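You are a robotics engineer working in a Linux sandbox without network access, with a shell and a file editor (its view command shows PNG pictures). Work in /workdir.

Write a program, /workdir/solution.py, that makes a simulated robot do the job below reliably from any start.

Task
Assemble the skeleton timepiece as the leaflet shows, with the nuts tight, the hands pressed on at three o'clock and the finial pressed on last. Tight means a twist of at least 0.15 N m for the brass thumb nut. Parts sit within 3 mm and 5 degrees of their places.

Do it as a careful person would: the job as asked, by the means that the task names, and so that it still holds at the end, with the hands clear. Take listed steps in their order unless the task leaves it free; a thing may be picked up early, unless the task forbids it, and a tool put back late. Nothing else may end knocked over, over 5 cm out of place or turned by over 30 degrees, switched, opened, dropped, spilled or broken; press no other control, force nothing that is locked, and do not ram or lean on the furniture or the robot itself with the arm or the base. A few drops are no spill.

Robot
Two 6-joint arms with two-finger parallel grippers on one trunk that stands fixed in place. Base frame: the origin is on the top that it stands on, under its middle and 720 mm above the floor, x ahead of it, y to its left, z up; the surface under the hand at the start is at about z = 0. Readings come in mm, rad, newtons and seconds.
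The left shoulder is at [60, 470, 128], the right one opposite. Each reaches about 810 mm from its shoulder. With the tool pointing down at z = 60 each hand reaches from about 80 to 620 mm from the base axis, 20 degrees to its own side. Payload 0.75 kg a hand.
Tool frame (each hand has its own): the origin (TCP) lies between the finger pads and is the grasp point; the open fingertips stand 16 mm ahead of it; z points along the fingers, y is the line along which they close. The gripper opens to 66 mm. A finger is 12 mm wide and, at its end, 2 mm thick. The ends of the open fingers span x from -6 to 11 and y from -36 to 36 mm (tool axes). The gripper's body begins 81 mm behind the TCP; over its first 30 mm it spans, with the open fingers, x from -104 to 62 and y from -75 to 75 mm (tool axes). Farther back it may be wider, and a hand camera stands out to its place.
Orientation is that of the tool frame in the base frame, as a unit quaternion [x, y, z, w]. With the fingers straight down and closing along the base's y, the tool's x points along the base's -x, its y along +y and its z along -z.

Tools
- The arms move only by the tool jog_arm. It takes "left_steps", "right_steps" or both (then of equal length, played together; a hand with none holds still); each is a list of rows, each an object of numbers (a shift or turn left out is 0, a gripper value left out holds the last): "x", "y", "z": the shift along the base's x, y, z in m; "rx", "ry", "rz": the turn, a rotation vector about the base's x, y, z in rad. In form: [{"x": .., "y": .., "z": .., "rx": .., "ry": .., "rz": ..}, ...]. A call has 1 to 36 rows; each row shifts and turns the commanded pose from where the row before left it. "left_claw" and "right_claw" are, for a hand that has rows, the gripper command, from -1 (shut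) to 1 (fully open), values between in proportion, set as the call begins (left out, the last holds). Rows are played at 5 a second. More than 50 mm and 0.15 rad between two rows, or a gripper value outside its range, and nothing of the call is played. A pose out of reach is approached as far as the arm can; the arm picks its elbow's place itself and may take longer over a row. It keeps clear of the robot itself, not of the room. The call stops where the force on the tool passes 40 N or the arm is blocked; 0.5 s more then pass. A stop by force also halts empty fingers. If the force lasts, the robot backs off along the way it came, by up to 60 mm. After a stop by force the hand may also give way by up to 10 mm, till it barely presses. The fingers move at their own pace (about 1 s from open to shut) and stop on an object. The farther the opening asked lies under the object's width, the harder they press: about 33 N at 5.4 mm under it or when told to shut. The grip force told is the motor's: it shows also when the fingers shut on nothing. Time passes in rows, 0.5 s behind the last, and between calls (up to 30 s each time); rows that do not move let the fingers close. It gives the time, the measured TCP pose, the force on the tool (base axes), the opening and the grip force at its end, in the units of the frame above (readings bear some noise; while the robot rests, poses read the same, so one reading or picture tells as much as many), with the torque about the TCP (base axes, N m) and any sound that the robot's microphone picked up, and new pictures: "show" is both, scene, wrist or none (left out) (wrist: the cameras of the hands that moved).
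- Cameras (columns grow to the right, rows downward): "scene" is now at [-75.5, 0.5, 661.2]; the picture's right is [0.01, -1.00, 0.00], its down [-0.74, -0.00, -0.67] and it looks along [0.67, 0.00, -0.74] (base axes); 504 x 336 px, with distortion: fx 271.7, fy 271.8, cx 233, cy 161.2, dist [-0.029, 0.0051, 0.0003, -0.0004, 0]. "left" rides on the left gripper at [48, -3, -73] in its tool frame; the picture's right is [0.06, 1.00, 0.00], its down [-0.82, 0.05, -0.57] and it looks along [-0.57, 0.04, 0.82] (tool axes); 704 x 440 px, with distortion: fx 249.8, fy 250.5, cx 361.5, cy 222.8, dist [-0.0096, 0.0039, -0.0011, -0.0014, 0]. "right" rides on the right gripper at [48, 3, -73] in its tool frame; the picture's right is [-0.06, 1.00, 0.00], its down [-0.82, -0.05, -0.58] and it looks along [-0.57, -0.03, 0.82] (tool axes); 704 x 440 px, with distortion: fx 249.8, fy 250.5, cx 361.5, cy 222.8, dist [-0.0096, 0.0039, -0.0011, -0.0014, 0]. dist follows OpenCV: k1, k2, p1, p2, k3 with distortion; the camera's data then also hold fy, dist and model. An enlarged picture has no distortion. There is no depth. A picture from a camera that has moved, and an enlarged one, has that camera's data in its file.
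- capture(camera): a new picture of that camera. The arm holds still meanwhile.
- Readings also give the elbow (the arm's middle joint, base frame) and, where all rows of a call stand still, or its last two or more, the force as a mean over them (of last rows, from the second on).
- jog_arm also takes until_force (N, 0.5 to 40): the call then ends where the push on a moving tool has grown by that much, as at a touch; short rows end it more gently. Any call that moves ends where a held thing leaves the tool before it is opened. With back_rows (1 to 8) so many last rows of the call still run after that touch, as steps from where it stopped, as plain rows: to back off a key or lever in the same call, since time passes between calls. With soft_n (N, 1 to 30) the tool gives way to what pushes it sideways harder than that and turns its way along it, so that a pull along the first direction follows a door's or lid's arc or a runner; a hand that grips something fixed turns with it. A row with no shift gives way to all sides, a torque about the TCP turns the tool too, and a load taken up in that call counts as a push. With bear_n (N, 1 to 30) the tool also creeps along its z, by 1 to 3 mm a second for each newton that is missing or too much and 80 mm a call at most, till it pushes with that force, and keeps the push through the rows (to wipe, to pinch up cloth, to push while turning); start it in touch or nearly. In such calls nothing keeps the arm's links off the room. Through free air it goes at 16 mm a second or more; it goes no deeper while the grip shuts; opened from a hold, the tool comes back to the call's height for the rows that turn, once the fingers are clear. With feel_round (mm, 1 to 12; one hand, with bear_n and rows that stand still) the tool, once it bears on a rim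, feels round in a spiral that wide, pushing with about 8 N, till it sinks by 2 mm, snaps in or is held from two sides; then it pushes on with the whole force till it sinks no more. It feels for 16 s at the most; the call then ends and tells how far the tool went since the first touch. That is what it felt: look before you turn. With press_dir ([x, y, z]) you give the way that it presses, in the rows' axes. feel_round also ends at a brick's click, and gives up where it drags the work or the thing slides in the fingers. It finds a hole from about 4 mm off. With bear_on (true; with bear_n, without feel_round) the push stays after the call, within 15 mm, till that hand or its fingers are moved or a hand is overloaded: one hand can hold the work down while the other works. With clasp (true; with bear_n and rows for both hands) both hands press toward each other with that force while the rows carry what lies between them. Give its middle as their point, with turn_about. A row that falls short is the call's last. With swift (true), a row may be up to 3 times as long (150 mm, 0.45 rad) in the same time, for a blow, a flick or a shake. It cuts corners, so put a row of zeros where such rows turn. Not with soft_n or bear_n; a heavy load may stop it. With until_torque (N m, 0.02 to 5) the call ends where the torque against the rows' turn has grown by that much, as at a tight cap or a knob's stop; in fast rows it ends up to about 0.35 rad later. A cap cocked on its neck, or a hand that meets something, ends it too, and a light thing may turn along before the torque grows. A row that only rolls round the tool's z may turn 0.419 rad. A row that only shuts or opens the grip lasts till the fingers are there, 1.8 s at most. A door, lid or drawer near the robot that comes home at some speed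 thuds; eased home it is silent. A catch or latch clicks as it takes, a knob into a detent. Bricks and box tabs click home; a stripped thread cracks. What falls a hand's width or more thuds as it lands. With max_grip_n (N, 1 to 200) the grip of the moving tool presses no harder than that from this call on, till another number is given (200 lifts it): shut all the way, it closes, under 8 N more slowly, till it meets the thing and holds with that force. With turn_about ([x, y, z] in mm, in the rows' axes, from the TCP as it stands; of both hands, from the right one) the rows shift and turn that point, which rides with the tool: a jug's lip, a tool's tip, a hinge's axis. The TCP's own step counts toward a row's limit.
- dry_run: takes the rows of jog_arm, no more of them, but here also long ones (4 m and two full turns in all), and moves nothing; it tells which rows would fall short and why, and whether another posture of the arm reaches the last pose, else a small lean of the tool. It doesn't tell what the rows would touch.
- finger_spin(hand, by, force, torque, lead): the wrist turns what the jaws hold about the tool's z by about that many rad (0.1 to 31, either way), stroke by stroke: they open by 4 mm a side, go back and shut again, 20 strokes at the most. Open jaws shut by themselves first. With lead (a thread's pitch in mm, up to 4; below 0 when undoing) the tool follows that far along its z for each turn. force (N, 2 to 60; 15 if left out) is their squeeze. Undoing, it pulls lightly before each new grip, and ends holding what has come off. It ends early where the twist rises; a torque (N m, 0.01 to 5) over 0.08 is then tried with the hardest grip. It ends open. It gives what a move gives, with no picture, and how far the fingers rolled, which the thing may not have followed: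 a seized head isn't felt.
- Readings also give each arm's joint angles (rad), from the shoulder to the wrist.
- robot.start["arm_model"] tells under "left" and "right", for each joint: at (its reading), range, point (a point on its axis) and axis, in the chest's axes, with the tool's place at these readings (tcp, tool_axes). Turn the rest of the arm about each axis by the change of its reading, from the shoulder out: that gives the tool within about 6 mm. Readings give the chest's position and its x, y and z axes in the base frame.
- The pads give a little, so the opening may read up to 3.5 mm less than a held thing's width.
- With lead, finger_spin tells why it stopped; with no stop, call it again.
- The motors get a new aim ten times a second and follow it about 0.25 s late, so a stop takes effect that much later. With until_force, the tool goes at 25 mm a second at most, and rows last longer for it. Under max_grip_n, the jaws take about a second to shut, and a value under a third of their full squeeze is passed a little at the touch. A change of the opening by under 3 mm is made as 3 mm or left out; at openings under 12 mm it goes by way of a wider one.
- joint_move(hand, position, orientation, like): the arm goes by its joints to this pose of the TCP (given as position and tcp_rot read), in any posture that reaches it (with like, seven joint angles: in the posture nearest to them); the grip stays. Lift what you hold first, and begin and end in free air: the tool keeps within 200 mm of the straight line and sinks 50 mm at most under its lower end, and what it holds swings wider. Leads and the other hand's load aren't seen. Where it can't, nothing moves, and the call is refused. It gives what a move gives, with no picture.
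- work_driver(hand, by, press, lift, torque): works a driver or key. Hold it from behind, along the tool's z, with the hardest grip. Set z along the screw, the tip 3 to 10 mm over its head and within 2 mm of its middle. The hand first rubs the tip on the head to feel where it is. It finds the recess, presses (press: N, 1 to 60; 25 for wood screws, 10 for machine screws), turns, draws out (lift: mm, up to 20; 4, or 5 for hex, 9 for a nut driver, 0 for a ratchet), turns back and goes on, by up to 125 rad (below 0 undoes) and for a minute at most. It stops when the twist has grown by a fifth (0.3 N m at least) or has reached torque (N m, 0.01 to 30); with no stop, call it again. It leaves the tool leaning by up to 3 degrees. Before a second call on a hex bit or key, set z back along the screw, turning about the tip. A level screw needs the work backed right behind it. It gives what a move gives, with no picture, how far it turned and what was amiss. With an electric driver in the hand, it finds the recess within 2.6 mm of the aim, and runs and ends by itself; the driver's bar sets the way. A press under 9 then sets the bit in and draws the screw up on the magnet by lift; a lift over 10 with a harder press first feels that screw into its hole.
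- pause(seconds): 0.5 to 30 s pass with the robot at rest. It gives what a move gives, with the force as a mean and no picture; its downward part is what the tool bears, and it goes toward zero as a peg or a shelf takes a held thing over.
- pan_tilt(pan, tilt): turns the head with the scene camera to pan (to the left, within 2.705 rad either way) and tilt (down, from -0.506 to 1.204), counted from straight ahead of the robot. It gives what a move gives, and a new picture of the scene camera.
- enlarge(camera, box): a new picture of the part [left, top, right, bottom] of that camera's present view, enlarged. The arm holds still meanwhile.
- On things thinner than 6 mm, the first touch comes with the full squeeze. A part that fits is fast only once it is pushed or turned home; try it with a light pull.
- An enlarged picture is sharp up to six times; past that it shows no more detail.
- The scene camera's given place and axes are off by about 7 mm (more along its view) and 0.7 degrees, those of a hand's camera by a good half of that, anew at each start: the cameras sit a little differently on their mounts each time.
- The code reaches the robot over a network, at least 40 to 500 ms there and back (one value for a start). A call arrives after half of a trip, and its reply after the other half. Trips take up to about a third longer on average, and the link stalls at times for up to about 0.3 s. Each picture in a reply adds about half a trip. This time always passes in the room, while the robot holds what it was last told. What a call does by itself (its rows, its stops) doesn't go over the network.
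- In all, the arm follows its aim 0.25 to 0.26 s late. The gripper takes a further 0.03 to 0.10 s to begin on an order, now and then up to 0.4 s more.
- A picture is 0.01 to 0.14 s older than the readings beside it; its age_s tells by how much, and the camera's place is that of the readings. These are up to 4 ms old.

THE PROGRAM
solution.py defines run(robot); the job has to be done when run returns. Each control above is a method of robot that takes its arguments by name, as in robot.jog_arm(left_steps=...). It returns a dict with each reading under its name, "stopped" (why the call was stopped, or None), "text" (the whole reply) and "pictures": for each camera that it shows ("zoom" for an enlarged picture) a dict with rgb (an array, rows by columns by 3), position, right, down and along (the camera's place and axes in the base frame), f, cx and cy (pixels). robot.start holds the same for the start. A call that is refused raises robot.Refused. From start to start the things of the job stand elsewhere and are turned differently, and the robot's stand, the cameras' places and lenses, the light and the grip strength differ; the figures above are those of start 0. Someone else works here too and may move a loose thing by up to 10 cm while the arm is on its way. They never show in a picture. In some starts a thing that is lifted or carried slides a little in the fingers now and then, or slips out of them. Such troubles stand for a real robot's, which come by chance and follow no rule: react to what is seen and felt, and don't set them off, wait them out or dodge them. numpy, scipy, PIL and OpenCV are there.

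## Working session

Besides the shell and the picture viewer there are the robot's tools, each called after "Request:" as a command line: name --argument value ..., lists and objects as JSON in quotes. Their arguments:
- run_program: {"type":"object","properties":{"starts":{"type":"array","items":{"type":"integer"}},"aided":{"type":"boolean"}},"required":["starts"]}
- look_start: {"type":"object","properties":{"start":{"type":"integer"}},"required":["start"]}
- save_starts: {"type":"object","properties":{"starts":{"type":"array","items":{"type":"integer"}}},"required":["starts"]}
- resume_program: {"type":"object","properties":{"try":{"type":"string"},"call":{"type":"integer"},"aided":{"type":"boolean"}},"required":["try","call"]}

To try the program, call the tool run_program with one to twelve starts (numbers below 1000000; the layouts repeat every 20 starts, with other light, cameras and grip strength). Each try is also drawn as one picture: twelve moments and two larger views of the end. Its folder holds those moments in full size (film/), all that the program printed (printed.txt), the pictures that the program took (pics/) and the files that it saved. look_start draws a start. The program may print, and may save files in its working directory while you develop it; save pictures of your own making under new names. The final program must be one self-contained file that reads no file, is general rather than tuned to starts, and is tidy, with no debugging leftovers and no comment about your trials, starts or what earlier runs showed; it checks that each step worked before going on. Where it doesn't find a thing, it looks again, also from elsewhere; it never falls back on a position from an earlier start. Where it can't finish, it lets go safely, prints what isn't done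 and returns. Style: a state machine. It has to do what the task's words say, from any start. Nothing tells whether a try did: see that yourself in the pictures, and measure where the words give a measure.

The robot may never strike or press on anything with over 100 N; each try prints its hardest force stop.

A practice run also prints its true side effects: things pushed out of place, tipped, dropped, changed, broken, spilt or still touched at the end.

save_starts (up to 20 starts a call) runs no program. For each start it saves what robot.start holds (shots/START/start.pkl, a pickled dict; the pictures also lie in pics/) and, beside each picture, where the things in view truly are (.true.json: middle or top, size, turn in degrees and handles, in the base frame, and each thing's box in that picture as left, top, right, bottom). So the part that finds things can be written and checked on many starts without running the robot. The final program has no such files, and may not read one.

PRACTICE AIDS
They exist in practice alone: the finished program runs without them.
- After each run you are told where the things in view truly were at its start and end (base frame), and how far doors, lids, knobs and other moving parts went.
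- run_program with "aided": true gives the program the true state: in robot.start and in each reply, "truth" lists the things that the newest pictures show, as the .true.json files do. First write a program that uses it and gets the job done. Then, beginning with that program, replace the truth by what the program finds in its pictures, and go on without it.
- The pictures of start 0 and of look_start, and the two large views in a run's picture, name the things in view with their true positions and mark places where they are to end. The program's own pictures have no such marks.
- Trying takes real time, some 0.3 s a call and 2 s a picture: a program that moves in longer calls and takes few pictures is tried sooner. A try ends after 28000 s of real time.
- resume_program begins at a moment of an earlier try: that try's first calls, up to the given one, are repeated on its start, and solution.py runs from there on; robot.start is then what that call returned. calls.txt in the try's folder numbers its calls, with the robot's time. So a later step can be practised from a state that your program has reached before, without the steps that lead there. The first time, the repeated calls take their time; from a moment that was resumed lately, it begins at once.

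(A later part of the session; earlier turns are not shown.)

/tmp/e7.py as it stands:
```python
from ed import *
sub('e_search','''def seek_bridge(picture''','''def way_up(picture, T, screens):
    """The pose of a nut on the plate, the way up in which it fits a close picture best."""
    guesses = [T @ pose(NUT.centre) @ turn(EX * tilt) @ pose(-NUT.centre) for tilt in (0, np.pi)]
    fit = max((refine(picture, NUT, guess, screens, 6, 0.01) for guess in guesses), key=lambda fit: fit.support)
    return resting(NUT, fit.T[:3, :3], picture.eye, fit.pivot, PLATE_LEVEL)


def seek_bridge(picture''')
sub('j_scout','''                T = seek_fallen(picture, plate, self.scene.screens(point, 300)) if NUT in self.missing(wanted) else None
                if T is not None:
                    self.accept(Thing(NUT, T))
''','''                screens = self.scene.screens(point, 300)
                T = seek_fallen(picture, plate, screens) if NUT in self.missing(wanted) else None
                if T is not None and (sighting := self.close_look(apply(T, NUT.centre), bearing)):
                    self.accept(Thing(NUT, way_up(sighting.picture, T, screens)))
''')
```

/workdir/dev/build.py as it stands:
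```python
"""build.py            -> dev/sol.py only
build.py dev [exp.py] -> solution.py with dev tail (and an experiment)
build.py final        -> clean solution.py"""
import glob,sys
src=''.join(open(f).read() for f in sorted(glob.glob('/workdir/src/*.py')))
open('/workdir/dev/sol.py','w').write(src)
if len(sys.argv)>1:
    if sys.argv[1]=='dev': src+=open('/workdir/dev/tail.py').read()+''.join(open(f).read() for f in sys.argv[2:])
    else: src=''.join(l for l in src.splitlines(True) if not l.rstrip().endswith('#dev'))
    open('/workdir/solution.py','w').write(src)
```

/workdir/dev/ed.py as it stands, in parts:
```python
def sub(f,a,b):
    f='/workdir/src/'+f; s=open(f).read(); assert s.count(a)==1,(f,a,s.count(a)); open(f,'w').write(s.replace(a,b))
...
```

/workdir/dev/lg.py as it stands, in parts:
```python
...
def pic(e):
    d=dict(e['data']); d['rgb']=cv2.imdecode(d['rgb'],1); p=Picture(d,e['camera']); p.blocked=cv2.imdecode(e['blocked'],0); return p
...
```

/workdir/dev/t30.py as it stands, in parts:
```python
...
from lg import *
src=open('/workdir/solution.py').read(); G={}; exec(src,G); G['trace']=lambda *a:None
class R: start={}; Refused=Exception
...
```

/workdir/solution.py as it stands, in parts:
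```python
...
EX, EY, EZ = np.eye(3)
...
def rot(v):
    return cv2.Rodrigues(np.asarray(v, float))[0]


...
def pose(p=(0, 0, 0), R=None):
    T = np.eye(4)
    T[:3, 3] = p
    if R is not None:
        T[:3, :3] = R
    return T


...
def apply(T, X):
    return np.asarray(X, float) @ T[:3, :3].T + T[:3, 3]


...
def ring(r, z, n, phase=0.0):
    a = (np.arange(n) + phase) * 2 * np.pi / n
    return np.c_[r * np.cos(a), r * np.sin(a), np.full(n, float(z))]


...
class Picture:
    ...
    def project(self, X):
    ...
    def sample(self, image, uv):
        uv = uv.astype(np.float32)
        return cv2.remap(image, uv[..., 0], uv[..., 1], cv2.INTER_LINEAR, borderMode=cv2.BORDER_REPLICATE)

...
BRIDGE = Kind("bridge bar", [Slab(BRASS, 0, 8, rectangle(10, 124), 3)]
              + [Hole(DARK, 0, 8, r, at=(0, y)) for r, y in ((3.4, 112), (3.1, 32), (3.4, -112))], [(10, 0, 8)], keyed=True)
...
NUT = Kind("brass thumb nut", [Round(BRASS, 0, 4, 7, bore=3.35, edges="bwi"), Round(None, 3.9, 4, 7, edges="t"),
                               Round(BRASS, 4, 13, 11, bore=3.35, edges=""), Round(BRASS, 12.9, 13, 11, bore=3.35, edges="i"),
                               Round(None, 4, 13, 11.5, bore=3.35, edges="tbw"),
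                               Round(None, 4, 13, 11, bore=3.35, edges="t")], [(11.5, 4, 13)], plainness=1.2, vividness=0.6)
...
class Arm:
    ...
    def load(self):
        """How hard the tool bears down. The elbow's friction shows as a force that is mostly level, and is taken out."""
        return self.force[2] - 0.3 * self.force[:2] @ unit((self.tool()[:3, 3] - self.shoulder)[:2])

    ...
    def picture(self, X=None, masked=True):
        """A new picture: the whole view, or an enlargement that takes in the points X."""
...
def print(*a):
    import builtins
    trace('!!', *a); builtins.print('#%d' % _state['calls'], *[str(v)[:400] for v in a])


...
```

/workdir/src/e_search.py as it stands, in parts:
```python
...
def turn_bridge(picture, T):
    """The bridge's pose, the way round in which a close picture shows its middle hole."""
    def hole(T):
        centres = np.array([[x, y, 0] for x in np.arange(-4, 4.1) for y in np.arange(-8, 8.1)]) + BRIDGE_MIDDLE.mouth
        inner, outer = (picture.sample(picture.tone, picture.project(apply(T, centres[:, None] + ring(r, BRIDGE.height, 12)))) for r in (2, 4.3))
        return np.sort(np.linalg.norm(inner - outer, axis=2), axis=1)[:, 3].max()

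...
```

```bash
cd /workdir; sed -i "s/sub('e_search'/sub('e_search.py'/; s/sub('j_scout'/sub('j_scout.py'/" /tmp/e7.py; cd dev; PYTHONPATH=.:$PYTHONPATH python /tmp/e7.py; cd ..; python dev/build.py final; python dev/lint.py solution.py; python -m pyflakes solution.py 2>&1 | head; grep -n -E "trace|mark\(|_tr\(|_NAMES|STOP\b|FRAGILE|#dev|open\(|print\(" solution.py; wc -l solution.py; awk 'length>140' solution.py | wc -l; cat src/g_plate.py src/i_grasp.py
```

```text
unused local eye in edges
unused local X in edges
unused local eye in edges
unused local eye in hides
unused local margin in hides
unused local eye in edges
unused local solids in fit_edges
unused local screens in fit_edges
unused local reaches in seek_edges
unused local X in distance
unused local depth in refine
unused local away in refine
unused local prior in fit_round
unused local screens in identify
unused local stud in seek_perched
unused local T in way_up
unused local side in finger_section
unused local inner in finger_section
unused local outer in finger_section
unused local across in reachable
unused local radius in wiggle
unused local sway in wiggle
unused local T in wiggle
unused local point in push
unused local prior in find_mount
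unused local toward in find_mount
unused local guesses in find_mount
unused local away in update
unused local without in things
unused local point in screens
unused local reach in screens
unused local along in add_bridge
unused local merit in free_places
unused local pitch in lambda
unused local known in missing
unused local only_new in sweep
unused local away in see_held
unused local post in see_seated
unused globals ['Hole', 'run', 'stud']
read, never set ['Refused', 'as_matrix', 'as_quat', 'as_rotvec', 'from_euler', 'from_matrix', 'from_quat', 'start']
set, never read ['check', 'choose', 'finish', 'leave', 'locate', 'pick', 'recover', 'regrip', 'relay', 'review', 'right', 'screw']
python3.13: No module named pyflakes
532:def disc_mark(z, r, at=(0, 0)):
549:                           Round(STEEL, 14, 19.9, 22, 10, edges=""), disc_mark(20, 3.7)], [(26, 0, 8)],
559:                           Round(STEEL, 13, 13.4, 27.05, edges="t"), disc_mark(13.4, 2.96)], [(28, 4, 13)], keyed=True, vividness=0.7)
2629:                print(f"step {self.done + 1}, {state.name.lower()}: {mishap}")
2818:            print("not done:", ", ".join(self.faults + left))
2823 solution.py
1
# ------------------------------------------------- the plate and calibration

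LEVEL = stiffness([0.006, 0.006, 0.02], [4, 4, 0.9])


def seek_plate(picture, mat, shape, near, reach):
    """Looks for the plate in a wide picture, within reach of a pose; gives its fit or None."""
    plan, T = Plan(picture, mat, near[:3, 3], reach + 190, 0.35), near
    for reach, step in (reach, 0.12), (20, 0.03):
        area, T = max((plan.match(PLATE, T @ turn(EZ * k * step), reach) for k in range(-4, 5)), key=lambda m: m[0])
    if area < 9000:
        return None
    scale = picture.scale(T[:3, 3])
    reaches = np.round(np.array([12, 12, 9, 6, 4, 3]) * scale) + 1
    fit = fit_edges([picture], PLATE_BODY[:1], T, np.zeros(3), stiffness(0.05, 15), reaches)
    guesses = [fit.T @ pose(shift) for shift in np.vstack([np.zeros(3), 5 * np.eye(3), -5 * np.eye(3)])]
    fit = max((fit_edges([picture], shape, T, np.zeros(3), stiffness(0.05, 10), (6, 5, 4, 3, 3, 2)) for T in guesses),
              key=lambda fit: fit.support)
    return fit if fit.support > 0.6 else None


def fit_level(picture, shape, rough):
    """Fits the plate in a close picture from a calibrated arm, which knows how high and how level it lies."""
    T = pose(picture.on_level(picture.project(rough[:3, 3]), PLATE_LEVEL)[0], rot(EZ * heading(rough[:3, 0])))
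    guesses = [pose(unit(T[:3, 3] - picture.eye) * depth) @ T for depth in np.arange(-6, 7, 3)]
    return seek_edges(picture, shape, guesses, np.zeros(3), LEVEL, 6, (), len(guesses), T)


class Tracker:
    """Follows the plate, with what is mounted on it, through one arm's pictures taken near one post."""

    def __init__(self, arm, shape, T, tip):
        self.arm, self.shape, self.T, self.tip = arm, shape, T, tip
        self.doubt, self.tool = np.linalg.inv(LEVEL), None

    def update(self, picture, screens):
        tool = self.arm.tool()
        gone = 0 if self.tool is None else np.linalg.norm((tool - self.tool)[:3, 3]) + 60 * np.linalg.norm(rotvec(tool @ inv(self.tool)))
        doubt = self.doubt + np.linalg.inv(stiffness(0.004, 0.5 + 0.025 * gone))
        reach = min(3 * np.sqrt(doubt.diagonal()[3:].max()), 12)
        away = unit(apply(self.T, self.tip) - picture.eye)
        guesses = [pose(away * depth) @ self.T for depth in (np.arange(-6, 7, 3) if reach > 6 else [0])]
        fit = seek_edges(picture, self.shape, guesses, self.tip, np.linalg.inv(doubt), reach, screens, len(guesses), self.T)
        trace('plate', fit.support, fit.count, apply(fit.T, self.tip) - apply(self.T, self.tip), np.degrees(rotvec(fit.T))) if fit.support < 0.6 or np.abs(apply(fit.T, self.tip) - apply(self.T, self.tip)).max() > 0.8 else 0; mark((PLATE, fit.T))  #dev
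        if fit.support > 0.42:
            self.T, self.tool, self.doubt = fit.T, tool, np.linalg.inv(np.linalg.inv(doubt) + fit.information / 3)
        return fit.support > 0.42


class Calibration:
    """Learns the arms' errors and the plate's place from views of the plate (a Kalman filter)."""

    def __init__(self, arms):
        self.arms = arms
        self.x = np.zeros(3 + 12 * len(arms))
        self.P = np.diag(np.r_[500, 500, 1, np.tile([0.03, 0.02, 0.02, 0.05, 0.03, 0.05] + [0.007] * 3 + [1.2] * 3, len(arms))] ** 2)

    @staticmethod
    def plate_at(x):
        return pose([x[0], x[1], PLATE_LEVEL], rot(EZ * x[2]))

    def share(self, arm):
        first = 3 + 12 * self.arms.index(arm)
        return slice(first, first + 12)

    def learn(self, arm, fit):
        """Takes in a fit of the plate in the arm's latest picture; gives the plate's pose."""
        seen, pivot, own = inv(arm.camera()) @ fit.T, apply(inv(fit.T), fit.pivot), self.share(arm)

        def misfit(x):
            T, plate = arm.camera(x[own]) @ seen, self.plate_at(x)
            return np.r_[rotvec(T[:3, :3] @ plate[:3, :3].T), apply(T, pivot) - apply(plate, pivot)]

        x = self.x
        for _ in range(4):
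            r = misfit(x)
            H = np.stack([(misfit(x + 1e-5 * e) - r) / 1e-5 for e in np.eye(len(x))], 1)
            jitter = H[:, own][:, :6] * [0.002, 0.002, 0.002, 0.004, 0.003, 0.008]
            noise = 2 * np.linalg.inv(fit.information + stiffness(1, 300)) + jitter @ jitter.T
            gain = self.P @ H.T @ np.linalg.inv(H @ self.P @ H.T + noise)
            x = self.x - gain @ (r + H @ (self.x - x))
        self.x, self.P = x, self.P - gain @ H @ self.P
        for each in self.arms:
            each.errors = x[self.share(each)]
        return self.plate_at(x)


# ------------------------------------------------------------ grasp planning

SPINS = np.array([turn(EZ * a) for a in rad(np.arange(0, 360, 11.25))])
# Round parts lie in the fingers like octagons: they stay as they are only at every fourth spin.
UNSTEADINESS = np.tile([12, 7, 0, 7], 8)
NEVER = 1000.0


class Hold:
    """A way of holding a part: the tool's pose in the part's frame, closing along y.

    The fingers come with one opening and leave with another, which has to pass a pillar's flange.
    """

    def __init__(self, kind, band, pitch, height, aside=0):
        radius, low, high = band
        self.kind, self.pitch, self.width = kind, pitch, 2 * radius
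        self.opening, self.least = min(OPEN, self.width + 13), 0.92 * self.width - 3.5
        self.release = min(OPEN, self.width + (14 if kind is PILLAR else 8))
        self.T = pose(EZ * height, tool_axes(0, pitch)) @ pose(-PAD - aside * EX)
        x, _, z = apply(inv(self.T), np.outer(np.arange(low + 0.25, high, 0.5), EZ)).T
        back = TIP[2] - z
        self.contact = 0.5 * ((back > 1) & (back < 24) & (x > -1 - 0.35 * back) & (x < 6 + 0.2 * back)).sum()
        self.cost = 12 * np.exp(-self.contact / 4) + 1.5 * abs(aside)

    @cached_property
    def spin_costs(self):
        """What it costs, for each of the SPINS, that the fingers come near the rest of the part or may turn it."""
        kind = self.kind
        if kind is BRIDGE:
            return np.where(SPINS[:, 1, 0] < -0.999, 0, NEVER)
        others = [solid for solid in kind.solids if isinstance(solid, Slab) or solid.r0 > self.width / 2 + 0.6]
        fingers = np.vstack([hand_points(self.width)[0], hand_points(self.opening)[0]])
        X = placed((SPINS if kind.keyed else SPINS[:1]) @ self.T, fingers)
        gap = np.minimum.reduce([solid.distance(X).min(-1) for solid in others] + [np.full(len(X), 9)])
        return np.where(gap < 1, NEVER, np.maximum(3.5 - gap, 0) ** 2) + UNSTEADINESS * kind.keyed


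@lru_cache(None)
def holds(kind, upright):
    """The ways of holding a kind of part. One that is tiny or tipped over may also be held near the fingers' edge."""
    found = []
    for band in kind.bands[:1] if upright else kind.bands:
        radius, low, high = band
        heights = np.linspace(low + 1, high - 1, int(np.clip((high - low) / 2.2, 4, 7 if upright else 5)))
        asides = (0, -2.2, 2.2) if kind.height < 15 and radius < 7 or not upright else (0,)
        found += [Hold(kind, band, *way) for way in product(rad(np.arange(-170, 181, 10)), heights, asides)]
    return [hold for hold in found if hold.contact >= 3 and hold.spin_costs.min() < NEVER]


def pose_costs(arm, scene, poses, opening, lift, without):
    """How awkward and how cramped each pose of the tool is, coming down to it from `lift` mm above."""
    costs = np.full(len(poses), NEVER)
    lean = np.arccos(-np.clip(poses[:, 2, 2], -1, 1))
    leeway = np.minimum(arm.leeway(poses), arm.leeway(raised(poses, lift)))
    able = np.flatnonzero((lean < rad(62)) & (leeway > 0.08))
    if len(able):
        X, room = hand_points(opening)
        hand = placed(poses[able], X)
        tips = np.concatenate([hand[:, :36] + EZ * z for z in (10, 22, 36)], axis=1)
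        gaps = np.minimum((scene.distances(hand, without) - room).min(2), scene.distances(tips, without).min(2))
        sure, possible = 0.25 * np.maximum(6 - gaps, 0) ** 2 + 8 * np.maximum(1 - gaps, 0)
        q = arm.joints(poses[able])
        stretch = np.maximum(arm.range[2, 0] + 0.35 - q[:, 2], 0)
        costs[able] = (sure + np.minimum(possible, 28) + 4 * lean[able] ** 2 + 30 * np.maximum(0.35 - leeway[able], 0) ** 2
                       + 80 * stretch ** 2 + 0.15 * np.abs(q[:, 5]) + 0.02 * arm.crowding(poses[able]) ** 2)
    return costs


class Move:
    """A planned move of one part: the tool's pose in the part's frame, and where the part is to go."""

    def __init__(self, cost, arm, part, hold=None, flip=None, grip=None, goal=None):
        self.cost, self.arm, self.part, self.hold, self.flip, self.grip, self.goal = cost, arm, part, hold, flip, grip, goal
        self.final = False


class Planner:
    """Finds the best way for one arm to take up a part and to put it down elsewhere."""

    def __init__(self, arm, scene, part, T):
        self.arm, self.scene, self.part = arm, scene, part
        self.picks, kind = [], part.kind
        flips = [np.eye(4)] + [pose(2 * kind.centre, rot(EX * np.pi))] * kind.reversible
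        for hold in holds(kind, bool(T[2, 2] > 0.94 or kind.reversible and T[2, 2] < -0.94)):
            for flip in flips:
                poses = T @ flip @ SPINS @ hold.T
                if poses[:, 2, 2].min() < -0.45:
                    costs = hold.cost + hold.spin_costs + 25 * poses[:, 2, 1] ** 2 * (abs(T[2, 2]) < 0.5)
                    for tried in scene.tried_grips:
                        costs += 13 * np.exp(-((poses - tried)[:, :3] ** 2).sum(1) @ [1.5, 1.5, 1.5, 1 / 600])
                    able = costs < NEVER
                    costs[able] += pose_costs(arm, scene, poses[able], hold.opening, 60, part)
                    if costs.min() < NEVER:
                        self.picks.append((hold, flip, costs))
        self.picks.sort(key=lambda pick: pick[2].min())

    def best(self, goals, lift, keyed, spin_costs=0, limit=NEVER, pitch_cost=lambda pitch: 0):
        """The best move to one of these poses of the part, if it costs less than a limit; if keyed, goal k goes with spin k."""
        best = Move(NEVER, self.arm, self.part)
        for hold, flip, picks in self.picks:
            if picks.min() >= min(best.cost, limit):
                break
            picks = picks + spin_costs + pitch_cost(abs(hold.pitch))
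            puts = pose_costs(self.arm, self.scene, goals @ hold.T, hold.release, lift, self.part)
            i, j = ((picks + puts).argmin(),) * 2 if keyed else (picks.argmin(), puts.argmin())
            if picks[i] + puts[j] < best.cost:
                best = Move(picks[i] + puts[j], self.arm, self.part, hold, flip, SPINS[i] @ hold.T, goals[j] @ inv(SPINS[i]))
        return best

    def to_seat(self, step):
        """Leaning fingers see and press badly, and easily miss a nut's stud. A clock hand is held with its pointer toward the camera."""
        def pitch_cost(pitch):
            return (36 if step.fixing == "PRESS" else 10) * pitch ** 2 + 80 * max(pitch - rad(30), 0) * (step.kind is NUT)

        facing = -SPINS[:, 0, 0]
        unseen = np.where(facing > 0.6, 16 * (1 - facing), NEVER) * (step.kind in HANDS)
        move = self.best(self.scene.plate.T @ step.seat @ SPINS, step.travel + step.mouth[2] + 20, step.kind.keyed, unseen,
                         pitch_cost=pitch_cost)
        move.final = True
        return move


def lying(kind, place, tilt):
    """The poses, one for each of the SPINS, in which a part rests on a place at a tilt about its y."""
    R = rot(EY * tilt)
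    return pose(place) @ SPINS @ pose(EZ * -((kind.core - kind.centre) @ R[2]).min() - R @ kind.centre, R)


def cheapest(moves):
    return min(moves, key=lambda move: move.cost)


def plan_move(arms, scene, part, step, relays):
    """The best move for a part: to its seat, or to a free place from where that is easier.

    There it is stood upright if possible, else turned part of the way. Each relay so far makes another less welcome.
    """
    kind, planners = part.kind, [Planner(arm, scene, part, part.T) for arm in arms]
    best = cheapest(planner.to_seat(step) for planner in planners)
    if best.cost < 14 or kind is BRIDGE:
        return best
    places, total = scene.free_places(part), best.cost - 8 - 3 * relays
    goals = [lying(kind, place, 0)[0] @ turn(rotvec(scene.plate.T @ step.seat)) @ SPINS for place in places]
    moves = [cheapest(planner.best(poses, 30, keyed, 0, total) for planner in planners) for poses in goals for keyed in {False, kind.keyed}]
    for move in sorted(moves, key=lambda move: move.cost):
        if move.cost < total - 2:
            onward = min(Planner(arm, scene, part, move.goal).to_seat(step).cost for arm in arms)
            if move.cost + onward < total:
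                best, total = move, move.cost + onward
    now = np.arccos(abs(part.T[2, 2]) if kind.reversible else np.clip(part.T[2, 2], -1, 1))
    for (tilt, rest, fall), way in product(kind.ways_to_lay(), (1, -1)):
        extra = 22 + 10 * rest + 1.2 * fall + (15 + 20 * relays) * (rest > now - 0.4)
        if 0 < tilt < now + 0.4 and places and extra < total - 8:
            goals, up = np.concatenate([lying(kind, place, way * tilt)[::2] for place in places]), rot(EY * way * tilt)[2]
            sticking_out = (kind.core @ up).min() - (kind.corners @ SPINS[:, :3, :3] @ up).min(1)
            move = cheapest(planner.best(goals, 30, False, 8 * np.maximum(sticking_out - 1, 0), total - extra) for planner in planners)
            if move.cost + extra < total:
                best, total = move, move.cost + extra
    return best
```

```bash
cd /workdir; awk 'length>140 {print FILENAME": "FNR": "length}' solution.py; python - <<'EOF'
import re
s=open('/workdir/solution.py').read()
print('triple blanks',len(re.findall(r'\n\n\n\n',s)),'trailing ws',len(re.findall(r'[ \t]+\n',s)))
for m in re.finditer(r'(.*)\n(\n*)# -{5,}.*\n',s): print(len(m.group(2)),repr(m.group(0)[-40:]))
EOF
cat > /tmp/r4.py <<'EOF'
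from t30 import *
L=load('050_start171')
for e in L:
    if e['call'] in (1034,1128):
        p=pic(e); T=pose([417.6,-129.6,42.5])@pose(-NUT.centre); U=way_up(p,T,[]); print(apply(U,NUT.centre),U[2,2])
EOF
python dev/build.py dev; cd dev; PYTHONPATH=.:$PYTHONPATH python /tmp/r4.py; cd ..; python dev/build.py final; python -c "import solution; print('ok')"; rm -rf __pycache__
```

```text
solution.py: 980: 145
triple blanks 0 trailing ws 0
2 '------------------------------ geometry\n'
2 '-------------------------------- shapes\n'
2 '------------------------------ pictures\n'
2 '--------------------------------- parts\n'
2 '------------------------ finding things\n'
2 '---------------------------------- arms\n'
2 '------------- the plate and calibration\n'
2 '--------------------------------- scene\n'
2 '------------------------ grasp planning\n'
2 '---------------- getting about, looking\n'
2 '----------------------- handling a part\n'
2 '----------------- turning mounted parts\n'
2 '----------------------------------- job\n'
[ 416.37 -131.61   42.56] -0.9999868400930644
[ 414.77 -133.89   42.59] -0.9999668396720622
ok
```

```bash
cd /workdir; cat > /tmp/e8.py <<'EOF'
from ed import *
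sub('e_search.py','''        inner, outer = (picture.sample(picture.tone, picture.project(apply(T, centres[:, None] + ring(r, BRIDGE.height, 12)))) for r in (2, 4.3))
''','''        circles = [apply(T, centres[:, None] + ring(r, BRIDGE.height, 12)) for r in (2, 4.3)]
        inner, outer = (picture.sample(picture.tone, picture.project(X)) for X in circles)
''')
EOF
cd dev; PYTHONPATH=.:$PYTHONPATH python /tmp/e8.py; cd ..; python dev/build.py final; cat > /tmp/r5.py <<'EOF'
from lg import *
import importlib.util
sp=importlib.util.spec_from_file_location('fin','/workdir/solution.py'); F=importlib.util.module_from_spec(sp); sp.loader.exec_module(F)
for e in load('050_start165'):
    if e['tag']=='sweep' and not e['wide']:
        p=pic(e); T=pose([281,-1,20],rot(EZ*np.pi)); print(e['call'],np.round(F.turn_bridge(p,T)[:3,1],1)); break
EOF
cd dev; PYTHONDONTWRITEBYTECODE=1 PYTHONPATH=.:$PYTHONPATH python /tmp/r5.py; cd ..; rm -rf /tmp/src_051; cp -r src /tmp/src_051; cp solution.py /tmp/final_051.py; md5sum solution.py; pgrep -af python | head; df -h /workdir | tail -1
```

```text
61 [0. 1. 0.]
d8241c76964271b555c28e9a7112e11a  solution.py
/dev/vda        252G   34G   48G  42% /
```

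Request:
run_program --starts '[200,201,202,203,204,205,206,207,208,209]' --aided false

```text
start 200: the program ran to its end; ended at 1885 s after 1201 calls; force stops 0; side effects: none; picture: runs/051_start200/film.png
truly, at the start (base frame, mm): mainspring barrel middle [544.0, 378.0, 29.0], turned -170.0 degrees; center wheel middle [367.0, 378.0, 32.0], turned -173.0 degrees; third wheel middle [466.0, 286.0, 32.0], turned 130.0 degrees; fourth wheel middle [447.0, 178.0, 32.0], turned 26.0 degrees; escape wheel middle [366.0, 255.0, 32.0], turned -90.0 degrees; pallet anchor middle [331.0, 197.0, 32.0], turned -90.0 degrees; brass pillar middle [306.0, 335.0, 33.0], turned -90.0 degrees; bridge bar middle [281.0, 0.0, 24.0], turned -90.0 degrees; clock face middle [404.0, -383.0, 17.0], turned -66.0 degrees; bell stem middle [379.0, -190.0, 35.0], turned -122.0 degrees; steel bell middle [481.0, -270.0, 20.0], turned -90.0 degrees; brass thumb nut middle [257.0, -182.0, 17.0], turned 125.0 degrees; brass thumb nut middle [326.0, -260.0, 17.0], turned -90.0 degrees; brass thumb nut middle [316.0, -375.0, 17.0], turned 177.0 degrees; short hour pointer middle [506.0, -158.0, 15.0], turned 28.0 degrees; long minute pointer middle [425.0, -282.0, 15.0], turned 34.0 degrees
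truly, at the end (base frame, mm): mainspring barrel middle [397.0, 74.0, 58.0], turned 146.0 degrees; center wheel middle [396.0, 38.0, 58.0], turned 146.0 degrees; third wheel middle [397.0, 4.0, 58.0], turned 67.0 degrees; fourth wheel middle [396.0, -26.0, 58.0], turned 48.0 degrees; escape wheel middle [396.0, -54.0, 58.0], turned -119.0 degrees; pallet anchor middle [396.0, -74.0, 58.0], turned -90.0 degrees; brass pillar middle [396.0, 118.0, 58.0], turned -156.0 degrees; bridge bar middle [396.0, 6.0, 85.0], turned -90.0 degrees; clock face middle [397.0, 39.0, 91.0], turned -90.0 degrees; bell stem middle [456.0, -51.0, 61.0], turned -113.0 degrees; steel bell middle [457.0, -50.0, 78.0], turned -65.0 degrees; brass thumb nut middle [396.0, 118.0, 95.0], turned -116.0 degrees; brass thumb nut middle [456.0, -50.0, 94.0], turned -95.0 degrees; short hour pointer middle [396.0, 32.0, 104.0], turned -89.0 degrees; long minute pointer middle [406.0, 38.0, 114.0], turned -90.0 degrees; brass finial middle [396.0, 38.0, 126.0], turned -141.0 degrees
step 4, pick: stopped in row 6 (left hand): the held thing left the tool; the commanded pose is now the measured one
step 14, pick: stopped in row 6 (right hand): the held thing left the tool; the commanded pose is now the measured one

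start 201: the program ran to its end; ended at 1495 s after 1223 calls; force stops 0; side effects: none; picture: runs/051_start201/film.png
truly, at the start (base frame, mm): mainspring barrel middle [540.0, 387.0, 30.0], turned 137.0 degrees; center wheel middle [380.0, 398.0, 22.0], turned 32.0 degrees; third wheel middle [410.0, 284.0, 32.0], turned -179.0 degrees; fourth wheel middle [479.0, 180.0, 32.0], turned -100.0 degrees; escape wheel middle [346.0, 265.0, 32.0], turned 38.0 degrees; pallet anchor middle [331.0, 197.0, 32.0], turned -90.0 degrees; brass pillar middle [306.0, 335.0, 33.0], turned -90.0 degrees; brass pillar middle [252.0, 167.0, 33.0], turned 29.0 degrees; bridge bar middle [281.0, 0.0, 24.0], turned -90.0 degrees; clock face middle [422.0, -353.0, 19.0], turned -101.0 degrees; bell stem middle [514.0, -77.0, 35.0], turned 4.0 degrees; brass thumb nut middle [271.0, -180.0, 17.0], turned 70.0 degrees; brass thumb nut middle [331.0, -242.0, 17.0], turned 33.0 degrees; brass thumb nut middle [316.0, -330.0, 17.0], turned -90.0 degrees; short hour pointer middle [406.0, -195.0, 15.0], turned -90.0 degrees; long minute pointer middle [368.0, -248.0, 15.0], turned -4.0 degrees
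truly, at the end (base frame, mm): mainspring barrel middle [396.0, 74.0, 58.0], turned 84.0 degrees; center wheel middle [396.0, 37.0, 58.0], turned -14.0 degrees; third wheel middle [395.0, 3.0, 58.0], turned -58.0 degrees; fourth wheel middle [396.0, -26.0, 58.0], turned -146.0 degrees; escape wheel middle [395.0, -54.0, 58.0], turned 12.0 degrees; brass pillar middle [395.0, -107.0, 58.0], turned -111.0 degrees; brass pillar middle [396.0, 117.0, 58.0], turned 161.0 degrees; bridge bar middle [395.0, 5.0, 85.0], turned -90.0 degrees; clock face middle [395.0, 37.0, 91.0], turned -90.0 degrees; bell stem middle [455.0, -50.0, 61.0], turned 50.0 degrees; steel bell middle [455.0, -50.0, 78.0], turned -60.0 degrees; brass thumb nut middle [395.0, -107.0, 95.0], turned 101.0 degrees; brass thumb nut middle [455.0, -51.0, 94.0], turned 22.0 degrees; brass thumb nut middle [396.0, 117.0, 95.0], turned -74.0 degrees; short hour pointer middle [395.0, 32.0, 104.0], turned -90.0 degrees; long minute pointer middle [405.0, 37.0, 114.0], turned -91.0 degrees
step 12, pick: it is not where it was

start 202: the program ran to its end; ended at 1663 s after 1234 calls; force stops 0; side effects: none; picture: runs/051_start202/film.png
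truly, at the start (base frame, mm): mainspring barrel middle [520.0, 388.0, 32.0], turned -176.0 degrees; center wheel middle [386.0, 335.0, 32.0], turned -90.0 degrees; third wheel middle [492.0, 224.0, 32.0], turned 115.0 degrees; fourth wheel middle [411.0, 190.0, 32.0], turned -90.0 degrees; escape wheel middle [231.0, -35.0, 32.0], turned 26.0 degrees; pallet anchor middle [335.0, 205.0, 32.0], turned 50.0 degrees; brass pillar middle [298.0, 378.0, 33.0], turned 33.0 degrees; brass pillar middle [190.0, 29.0, 23.0], turned 103.0 degrees; bridge bar middle [281.0, 0.0, 24.0], turned -90.0 degrees; clock face middle [382.0, -395.0, 15.0], turned -86.0 degrees; bell stem middle [511.0, -161.0, 35.0], turned -55.0 degrees; steel bell middle [481.0, -270.0, 20.0], turned -90.0 degrees; brass thumb nut middle [269.0, -177.0, 17.0], turned 93.0 degrees; brass thumb nut middle [321.0, -284.0, 17.0], turned 169.0 degrees; brass thumb nut middle [316.0, -330.0, 17.0], turned -90.0 degrees; short hour pointer middle [369.0, -195.0, 15.0], turned -143.0 degrees
truly, at the end (base frame, mm): mainspring barrel middle [394.0, 76.0, 58.0], turned 124.0 degrees; center wheel middle [394.0, 39.0, 58.0], turned 179.0 degrees; third wheel middle [394.0, 6.0, 58.0], turned 68.0 degrees; fourth wheel middle [394.0, -25.0, 58.0], turned 136.0 degrees; escape wheel middle [394.0, -51.0, 58.0], turned -95.0 degrees; pallet anchor middle [394.0, -71.0, 58.0], turned -90.0 degrees; brass pillar middle [394.0, 119.0, 58.0], turned 145.0 degrees; brass pillar middle [394.0, -104.0, 58.0], turned 125.0 degrees; bridge bar middle [394.0, 8.0, 85.0], turned -90.0 degrees; clock face middle [393.0, 39.0, 91.0], turned -90.0 degrees; bell stem middle [455.0, -48.0, 61.0], turned -10.0 degrees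; steel bell middle [455.0, -49.0, 78.0], turned -45.0 degrees; brass thumb nut middle [394.0, -105.0, 95.0], turned 114.0 degrees; brass thumb nut middle [454.0, -49.0, 94.0], turned 40.0 degrees; brass thumb nut middle [394.0, 119.0, 95.0], turned -83.0 degrees; short hour pointer middle [394.0, 34.0, 104.0], turned -90.0 degrees
step 2, seat: the part is not seen in the fingers
step 2, check: the part is not seen on its post

start 203: the program ran to its end; ended at 1862 s after 1271 calls; force stops 0; side effects: none; picture: runs/051_start203/film.png
truly, at the start (base frame, mm): mainspring barrel middle [521.0, 343.0, 32.0], turned 81.0 degrees; center wheel middle [361.0, 331.0, 32.0], turned -102.0 degrees; third wheel middle [440.0, 265.0, 32.0], turned -180.0 degrees; fourth wheel middle [468.0, 183.0, 32.0], turned 139.0 degrees; escape wheel middle [234.0, 163.0, 32.0], turned -163.0 degrees; pallet anchor middle [346.0, 191.0, 32.0], turned 37.0 degrees; brass pillar middle [306.0, 335.0, 33.0], turned -90.0 degrees; brass pillar middle [211.0, 112.0, 33.0], turned 12.0 degrees; bridge bar middle [281.0, 0.0, 24.0], turned -90.0 degrees; clock face middle [412.0, -378.0, 18.0], turned 155.0 degrees; bell stem middle [448.0, -209.0, 35.0], turned 77.0 degrees; steel bell middle [481.0, -270.0, 20.0], turned -90.0 degrees; brass thumb nut middle [326.0, -190.0, 17.0], turned -90.0 degrees; brass thumb nut middle [326.0, -260.0, 17.0], turned -90.0 degrees; brass thumb nut middle [316.0, -330.0, 17.0], turned -90.0 degrees; short hour pointer middle [366.0, -209.0, 15.0], turned 63.0 degrees
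truly, at the end (base frame, mm): mainspring barrel middle [396.0, 76.0, 58.0], turned 27.0 degrees; center wheel middle [396.0, 39.0, 58.0], turned -112.0 degrees; third wheel middle [396.0, 6.0, 58.0], turned 113.0 degrees; fourth wheel middle [396.0, -25.0, 58.0], turned 141.0 degrees; escape wheel middle [396.0, -52.0, 58.0], turned -169.0 degrees; brass pillar middle [396.0, -105.0, 58.0], turned -122.0 degrees; brass pillar middle [395.0, 119.0, 58.0], turned 152.0 degrees; bridge bar middle [396.0, 6.0, 85.0], turned -90.0 degrees; clock face middle [396.0, 40.0, 91.0], turned -91.0 degrees; bell stem middle [456.0, -49.0, 61.0], turned 68.0 degrees; steel bell middle [456.0, -49.0, 78.0], turned -65.0 degrees; brass thumb nut middle [396.0, 119.0, 95.0], turned -101.0 degrees; brass thumb nut middle [456.0, -49.0, 94.0], turned -63.0 degrees; short hour pointer middle [396.0, 34.0, 104.0], turned -90.0 degrees; long minute pointer middle [406.0, 39.0, 114.0], turned -90.0 degrees; brass finial middle [396.0, 39.0, 126.0], turned 138.0 degrees
step 12, pick: it is not where it was

start 204: the program ran to its end; ended at 1657 s after 1273 calls; force stops 0; side effects: none; picture: runs/051_start204/film.png
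truly, at the start (base frame, mm): mainspring barrel middle [540.0, 312.0, 30.0], turned -147.0 degrees; center wheel middle [386.0, 285.0, 32.0], turned -90.0 degrees; third wheel middle [476.0, 200.0, 32.0], turned -90.0 degrees; fourth wheel middle [430.0, 121.0, 32.0], turned 92.0 degrees; pallet anchor middle [331.0, 147.0, 32.0], turned -90.0 degrees; brass pillar middle [254.0, 373.0, 8.0], turned 1.0 degrees; brass pillar middle [261.0, 114.0, 33.0], turned -135.0 degrees; bridge bar middle [281.0, -50.0, 24.0], turned -90.0 degrees; clock face middle [372.0, -453.0, 12.0], turned 161.0 degrees; bell stem middle [511.0, -222.0, 35.0], turned -58.0 degrees; steel bell middle [487.0, -352.0, 20.0], turned 45.0 degrees; brass thumb nut middle [307.0, -217.0, 17.0], turned 57.0 degrees; brass thumb nut middle [334.0, -340.0, 17.0], turned 130.0 degrees; brass thumb nut middle [316.0, -380.0, 17.0], turned -90.0 degrees; short hour pointer middle [419.0, -212.0, 15.0], turned -134.0 degrees; long minute pointer middle [363.0, -446.0, 5.0], turned -80.0 degrees
truly, at the end (base frame, mm): mainspring barrel middle [395.0, 24.0, 58.0], turned 144.0 degrees; center wheel middle [395.0, -13.0, 58.0], turned -120.0 degrees; third wheel middle [395.0, -47.0, 58.0], turned 114.0 degrees; fourth wheel middle [396.0, -77.0, 58.0], turned 173.0 degrees; pallet anchor middle [395.0, -125.0, 58.0], turned -90.0 degrees; brass pillar middle [396.0, -157.0, 58.0], turned 152.0 degrees; brass pillar middle [395.0, 68.0, 58.0], turned 12.0 degrees; bridge bar middle [395.0, -46.0, 85.0], turned -90.0 degrees; clock face middle [396.0, -12.0, 91.0], turned -89.0 degrees; bell stem middle [455.0, -100.0, 61.0], turned 48.0 degrees; steel bell middle [456.0, -100.0, 78.0], turned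 90.0 degrees; brass thumb nut middle [456.0, -101.0, 94.0], turned -4.0 degrees; brass thumb nut middle [395.0, 67.0, 95.0], turned -10.0 degrees; brass thumb nut middle [396.0, -157.0, 95.0], turned -43.0 degrees; short hour pointer middle [396.0, -18.0, 104.0], turned -90.0 degrees; long minute pointer middle [405.0, -13.0, 114.0], turned -91.0 degrees
step 17, pick: the fingers were stopped on their way down
step 17, pick: the fingers were stopped on their way down

start 205: the program ran to its end; ended at 1787 s after 1281 calls; force stops 0; side effects: none; picture: runs/051_start205/film.png
truly, at the start (base frame, mm): mainspring barrel middle [472.0, 402.0, 29.0], turned 45.0 degrees; center wheel middle [370.0, 335.0, 32.0], turned 22.0 degrees; third wheel middle [476.0, 250.0, 32.0], turned -90.0 degrees; fourth wheel middle [411.0, 190.0, 32.0], turned -90.0 degrees; escape wheel middle [240.0, 120.0, 32.0], turned -7.0 degrees; pallet anchor middle [482.0, 174.0, 32.0], turned -171.0 degrees; brass pillar middle [302.0, 422.0, 8.0], turned -178.0 degrees; brass pillar middle [332.0, 272.0, 33.0], turned -4.0 degrees; bridge bar middle [281.0, 0.0, 24.0], turned -90.0 degrees; clock face middle [396.0, -330.0, 23.0], turned -90.0 degrees; bell stem middle [373.0, -176.0, 35.0], turned 16.0 degrees; steel bell middle [477.0, -311.0, 20.0], turned -134.0 degrees; brass thumb nut middle [254.0, -153.0, 17.0], turned -57.0 degrees; brass thumb nut middle [328.0, -297.0, 17.0], turned -161.0 degrees; brass thumb nut middle [334.0, -362.0, 17.0], turned 84.0 degrees; short hour pointer middle [337.0, -199.0, 15.0], turned -24.0 degrees
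truly, at the end (base frame, mm): mainspring barrel middle [396.0, 74.0, 58.0], turned -148.0 degrees; center wheel middle [396.0, 37.0, 58.0], turned -12.0 degrees; third wheel middle [397.0, 4.0, 58.0], turned 0.0 degrees; fourth wheel middle [396.0, -26.0, 58.0], turned 132.0 degrees; escape wheel middle [396.0, -53.0, 58.0], turned -29.0 degrees; pallet anchor middle [396.0, -73.0, 58.0], turned -89.0 degrees; brass pillar middle [396.0, 118.0, 58.0], turned 103.0 degrees; bridge bar middle [397.0, 5.0, 85.0], turned -90.0 degrees; clock face middle [396.0, 38.0, 91.0], turned -89.0 degrees; bell stem middle [456.0, -51.0, 61.0], turned 23.0 degrees; steel bell middle [457.0, -50.0, 78.0], turned -115.0 degrees; brass thumb nut middle [396.0, -106.0, 95.0], turned -50.0 degrees; brass thumb nut middle [456.0, -50.0, 94.0], turned 73.0 degrees; short hour pointer middle [396.0, 32.0, 104.0], turned -90.0 degrees; long minute pointer middle [406.0, 38.0, 114.0], turned -89.0 degrees; brass finial middle [396.0, 38.0, 126.0], turned -143.0 degrees
step 1, pick: the fingers were stopped on their way down
step 1, pick: stopped in row 6 (left hand): the held thing left the tool; the commanded pose is now the measured one

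start 206: the program ran to its end; ended at 2041 s after 1272 calls; force stops 0; side effects: none; picture: runs/051_start206/film.png
truly, at the start (base frame, mm): mainspring barrel middle [530.0, 326.0, 32.0], turned 106.0 degrees; center wheel middle [371.0, 242.0, 32.0], turned -146.0 degrees; third wheel middle [476.0, 250.0, 32.0], turned -90.0 degrees; fourth wheel middle [487.0, 189.0, 32.0], turned 16.0 degrees; pallet anchor middle [358.0, 170.0, 32.0], turned 93.0 degrees; brass pillar middle [306.0, 335.0, 33.0], turned -90.0 degrees; brass pillar middle [296.0, 265.0, 33.0], turned -90.0 degrees; bridge bar middle [281.0, 0.0, 24.0], turned -90.0 degrees; clock face middle [415.0, -375.0, 18.0], turned 98.0 degrees; bell stem middle [465.0, -164.0, 35.0], turned 21.0 degrees; steel bell middle [481.0, -270.0, 20.0], turned -90.0 degrees; brass thumb nut middle [319.0, -144.0, 17.0], turned 10.0 degrees; brass thumb nut middle [326.0, -260.0, 17.0], turned -90.0 degrees; brass thumb nut middle [316.0, -330.0, 17.0], turned -90.0 degrees; short hour pointer middle [502.0, -166.0, 15.0], turned -78.0 degrees; timepiece back plate middle [418.0, 0.0, 68.0], turned -90.0 degrees
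truly, at the end (base frame, mm): mainspring barrel middle [394.0, 73.0, 58.0], turned -10.0 degrees; center wheel middle [394.0, 38.0, 58.0], turned -157.0 degrees; third wheel middle [395.0, 3.0, 58.0], turned -87.0 degrees; fourth wheel middle [395.0, -26.0, 58.0], turned 39.0 degrees; escape wheel middle [396.0, -54.0, 58.0], turned 57.0 degrees; pallet anchor middle [395.0, -75.0, 58.0], turned -88.0 degrees; brass pillar middle [394.0, 117.0, 58.0], turned 12.0 degrees; brass pillar middle [396.0, -107.0, 58.0], turned -80.0 degrees; bridge bar middle [395.0, 4.0, 85.0], turned -90.0 degrees; clock face middle [395.0, 37.0, 91.0], turned -90.0 degrees; bell stem middle [455.0, -50.0, 61.0], turned 23.0 degrees; steel bell middle [456.0, -50.0, 78.0], turned -65.0 degrees; brass thumb nut middle [394.0, 117.0, 95.0], turned -38.0 degrees; brass thumb nut middle [396.0, -107.0, 95.0], turned -46.0 degrees; short hour pointer middle [395.0, 32.0, 104.0], turned -89.0 degrees; long minute pointer middle [404.0, 37.0, 114.0], turned -89.0 degrees
step 3, insert: the part has slid too far in the fingers
step 3, pick: it is not where it was

start 207: the program ran to its end; ended at 1902 s after 1252 calls; force stops 0; side effects: none; picture: runs/051_start207/film.png
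truly, at the start (base frame, mm): mainspring barrel middle [493.0, 383.0, 32.0], turned -44.0 degrees; center wheel middle [386.0, 335.0, 32.0], turned -90.0 degrees; third wheel middle [476.0, 250.0, 32.0], turned -90.0 degrees; fourth wheel middle [389.0, 172.0, 32.0], turned 75.0 degrees; escape wheel middle [227.0, 1.0, 32.0], turned 27.0 degrees; pallet anchor middle [331.0, 197.0, 32.0], turned -90.0 degrees; brass pillar middle [328.0, 331.0, 33.0], turned 8.0 degrees; brass pillar middle [280.0, 162.0, 33.0], turned 60.0 degrees; bridge bar middle [281.0, 0.0, 24.0], turned -90.0 degrees; clock face middle [391.0, -239.0, 18.0], turned -69.0 degrees; bell stem middle [473.0, -219.0, 35.0], turned -22.0 degrees; steel bell middle [481.0, -270.0, 20.0], turned -90.0 degrees; brass thumb nut middle [232.0, -145.0, 17.0], turned 130.0 degrees; brass thumb nut middle [326.0, -260.0, 17.0], turned -90.0 degrees; brass thumb nut middle [316.0, -330.0, 17.0], turned -90.0 degrees; short hour pointer middle [499.0, -176.0, 15.0], turned 91.0 degrees
truly, at the end (base frame, mm): mainspring barrel middle [397.0, 75.0, 58.0], turned -103.0 degrees; center wheel middle [397.0, 38.0, 58.0], turned -124.0 degrees; third wheel middle [397.0, 4.0, 58.0], turned -157.0 degrees; fourth wheel middle [397.0, -27.0, 58.0], turned 107.0 degrees; escape wheel middle [397.0, -53.0, 58.0], turned 34.0 degrees; brass pillar middle [397.0, 117.0, 58.0], turned 99.0 degrees; brass pillar middle [397.0, -106.0, 58.0], turned 88.0 degrees; bridge bar middle [397.0, 7.0, 85.0], turned -90.0 degrees; clock face middle [397.0, 38.0, 91.0], turned -90.0 degrees; bell stem middle [457.0, -50.0, 61.0], turned -24.0 degrees; steel bell middle [458.0, -50.0, 78.0], turned -76.0 degrees; brass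 thumb nut middle [397.0, 118.0, 95.0], turned -119.0 degrees; brass thumb nut middle [457.0, -50.0, 94.0], turned -93.0 degrees; short hour pointer middle [397.0, 32.0, 104.0], turned -90.0 degrees; long minute pointer middle [407.0, 38.0, 114.0], turned -89.0 degrees; brass finial middle [397.0, 38.0, 126.0], turned 35.0 degrees
step 9, pick: the part is not seen in the fingers

start 208: the program ran to its end; ended at 1885 s after 1209 calls; force stops 0; side effects: none; picture: runs/051_start208/film.png
truly, at the start (base frame, mm): mainspring barrel middle [487.0, 378.0, 32.0], turned 28.0 degrees; center wheel middle [370.0, 342.0, 32.0], turned 43.0 degrees; third wheel middle [476.0, 250.0, 32.0], turned -90.0 degrees; fourth wheel middle [411.0, 190.0, 32.0], turned -90.0 degrees; escape wheel middle [343.0, 244.0, 32.0], turned 119.0 degrees; pallet anchor middle [341.0, 171.0, 32.0], turned -98.0 degrees; brass pillar middle [223.0, 423.0, 8.0], turned 4.0 degrees; bridge bar middle [281.0, 0.0, 24.0], turned -90.0 degrees; clock face middle [421.0, -248.0, 18.0], turned -1.0 degrees; bell stem middle [479.0, -211.0, 35.0], turned 0.0 degrees; brass thumb nut middle [310.0, -155.0, 17.0], turned 176.0 degrees; brass thumb nut middle [332.0, -271.0, 17.0], turned 56.0 degrees; brass thumb nut middle [316.0, -330.0, 17.0], turned -90.0 degrees; short hour pointer middle [342.0, -192.0, 15.0], turned 45.0 degrees; long minute pointer middle [454.0, -277.0, 15.0], turned -153.0 degrees; timepiece back plate middle [418.0, 0.0, 68.0], turned -90.0 degrees
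truly, at the end (base frame, mm): mainspring barrel middle [396.0, 75.0, 58.0], turned -42.0 degrees; center wheel middle [395.0, 38.0, 58.0], turned 23.0 degrees; third wheel middle [396.0, 3.0, 58.0], turned -1.0 degrees; fourth wheel middle [396.0, -27.0, 58.0], turned -68.0 degrees; escape wheel middle [396.0, -53.0, 58.0], turned 100.0 degrees; pallet anchor middle [395.0, -73.0, 58.0], turned -90.0 degrees; brass pillar middle [395.0, -107.0, 58.0], turned 113.0 degrees; brass pillar middle [396.0, 117.0, 58.0], turned -31.0 degrees; bridge bar middle [395.0, 6.0, 85.0], turned -90.0 degrees; clock face middle [396.0, 37.0, 91.0], turned -90.0 degrees; bell stem middle [455.0, -50.0, 61.0], turned 22.0 degrees; steel bell middle [456.0, -50.0, 78.0], turned 129.0 degrees; brass thumb nut middle [396.0, -106.0, 95.0], turned 89.0 degrees; short hour pointer middle [396.0, 32.0, 104.0], turned -90.0 degrees; long minute pointer middle [406.0, 38.0, 114.0], turned -89.0 degrees; brass finial middle [396.0, 38.0, 126.0], turned -128.0 degrees

start 209: the program ran to its end; ended at 863 s after 589 calls; force stops 0; side effects: none; picture: runs/051_start209/film.png
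truly, at the start (base frame, mm): mainspring barrel middle [459.0, 387.0, 32.0], turned 35.0 degrees; center wheel middle [370.0, 318.0, 32.0], turned 5.0 degrees; third wheel middle [452.0, 260.0, 32.0], turned -48.0 degrees; fourth wheel middle [411.0, 190.0, 32.0], turned -90.0 degrees; pallet anchor middle [356.0, 216.0, 32.0], turned -107.0 degrees; brass pillar middle [319.0, 378.0, 33.0], turned -122.0 degrees; brass pillar middle [320.0, 123.0, 33.0], turned -9.0 degrees; bridge bar middle [281.0, 0.0, 24.0], turned -90.0 degrees; clock face middle [375.0, -313.0, 20.0], turned -1.0 degrees; bell stem middle [439.0, -193.0, 35.0], turned 145.0 degrees; steel bell middle [439.0, -402.0, 17.0], turned 9.0 degrees; brass thumb nut middle [326.0, -190.0, 17.0], turned -90.0 degrees; brass thumb nut middle [326.0, -260.0, 17.0], turned -90.0 degrees; brass thumb nut middle [316.0, -330.0, 17.0], turned -90.0 degrees; short hour pointer middle [336.0, -157.0, 15.0], turned -172.0 degrees; long minute pointer middle [401.0, -236.0, 15.0], turned -131.0 degrees
truly, at the end (base frame, mm): mainspring barrel middle [396.0, 75.0, 58.0], turned -28.0 degrees; center wheel middle [396.0, 38.0, 58.0], turned -23.0 degrees; third wheel middle [217.0, -72.0, 28.0], turned 39.0 degrees; fourth wheel middle [411.0, 190.0, 32.0], turned -90.0 degrees; escape wheel middle [203.0, 160.0, 32.0], turned -130.0 degrees; pallet anchor middle [356.0, 216.0, 32.0], turned -107.0 degrees; brass pillar middle [320.0, 123.0, 33.0], turned -9.0 degrees; bridge bar middle [281.0, 0.0, 24.0], turned -90.0 degrees; clock face middle [375.0, -313.0, 20.0], turned -1.0 degrees; bell stem middle [439.0, -193.0, 35.0], turned 145.0 degrees; steel bell middle [439.0, -402.0, 17.0], turned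 10.0 degrees; brass thumb nut middle [326.0, -190.0, 17.0], turned -90.0 degrees; brass thumb nut middle [326.0, -260.0, 17.0], turned -90.0 degrees; brass thumb nut middle [316.0, -330.0, 17.0], turned -90.0 degrees; long minute pointer middle [401.0, -236.0, 15.0], turned -131.0 degrees; brass finial middle [452.0, -327.0, 17.0], turned -66.0 degrees
step 3, pick: it is not where it was
step 3, pick: stopped in row 6 (left hand): the held thing left the tool; the commanded pose is now the measured one
not done: third wheel, fourth wheel, escape wheel, pallet anchor, bell stem, brass pillar, brass pillar, steel bell, bridge bar, brass thumb nut, brass thumb nut, brass thumb nut, clock face, hour hand, minute hand, finial
```

```bash
cd /workdir; ls runs/051_start209 runs/051_start209/pics | head -30; ls runs/051_start209/pics | wc -l; cat runs/051_start209/printed.txt; python - <<'EOF'
import cv2,numpy as np
im=cv2.imread('/workdir/runs/051_start200/film.png'); print(im.shape)
EOF
ls runs/051_start200/film
```

```text
runs/051_start209:
calls.txt
film
film.png
pics
printed.txt
solution.py

runs/051_start209/pics:
000_left.json
000_left.png
000_right.json
000_right.png
000_scene.json
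000_scene.png
007_zoom.json
007_zoom.png
009_zoom.json
009_zoom.png
012_left.json
012_left.png
013_zoom.json
013_zoom.png
015_left.json
015_left.png
016_zoom.json
016_zoom.png
019_left.json
019_left.png
020_zoom.json
488
step 3, pick: it is not where it was
step 3, pick: stopped in row 6 (left hand): the held thing left the tool; the commanded pose is now the measured one
not done: third wheel, fourth wheel, escape wheel, pallet anchor, bell stem, brass pillar, brass pillar, steel bell, bridge bar, brass thumb nut, brass thumb nut, brass thumb nut, clock face, hour hand, minute hand, finial
(1000, 1280, 3)
00_0s.png
01_48s.png
02_110s.png
03_175s.png
04_271s.png
05_414s.png
06_639s.png
07_794s.png
08_979s.png
09_1207s.png
10_1569s.png
11_1885s.png
```

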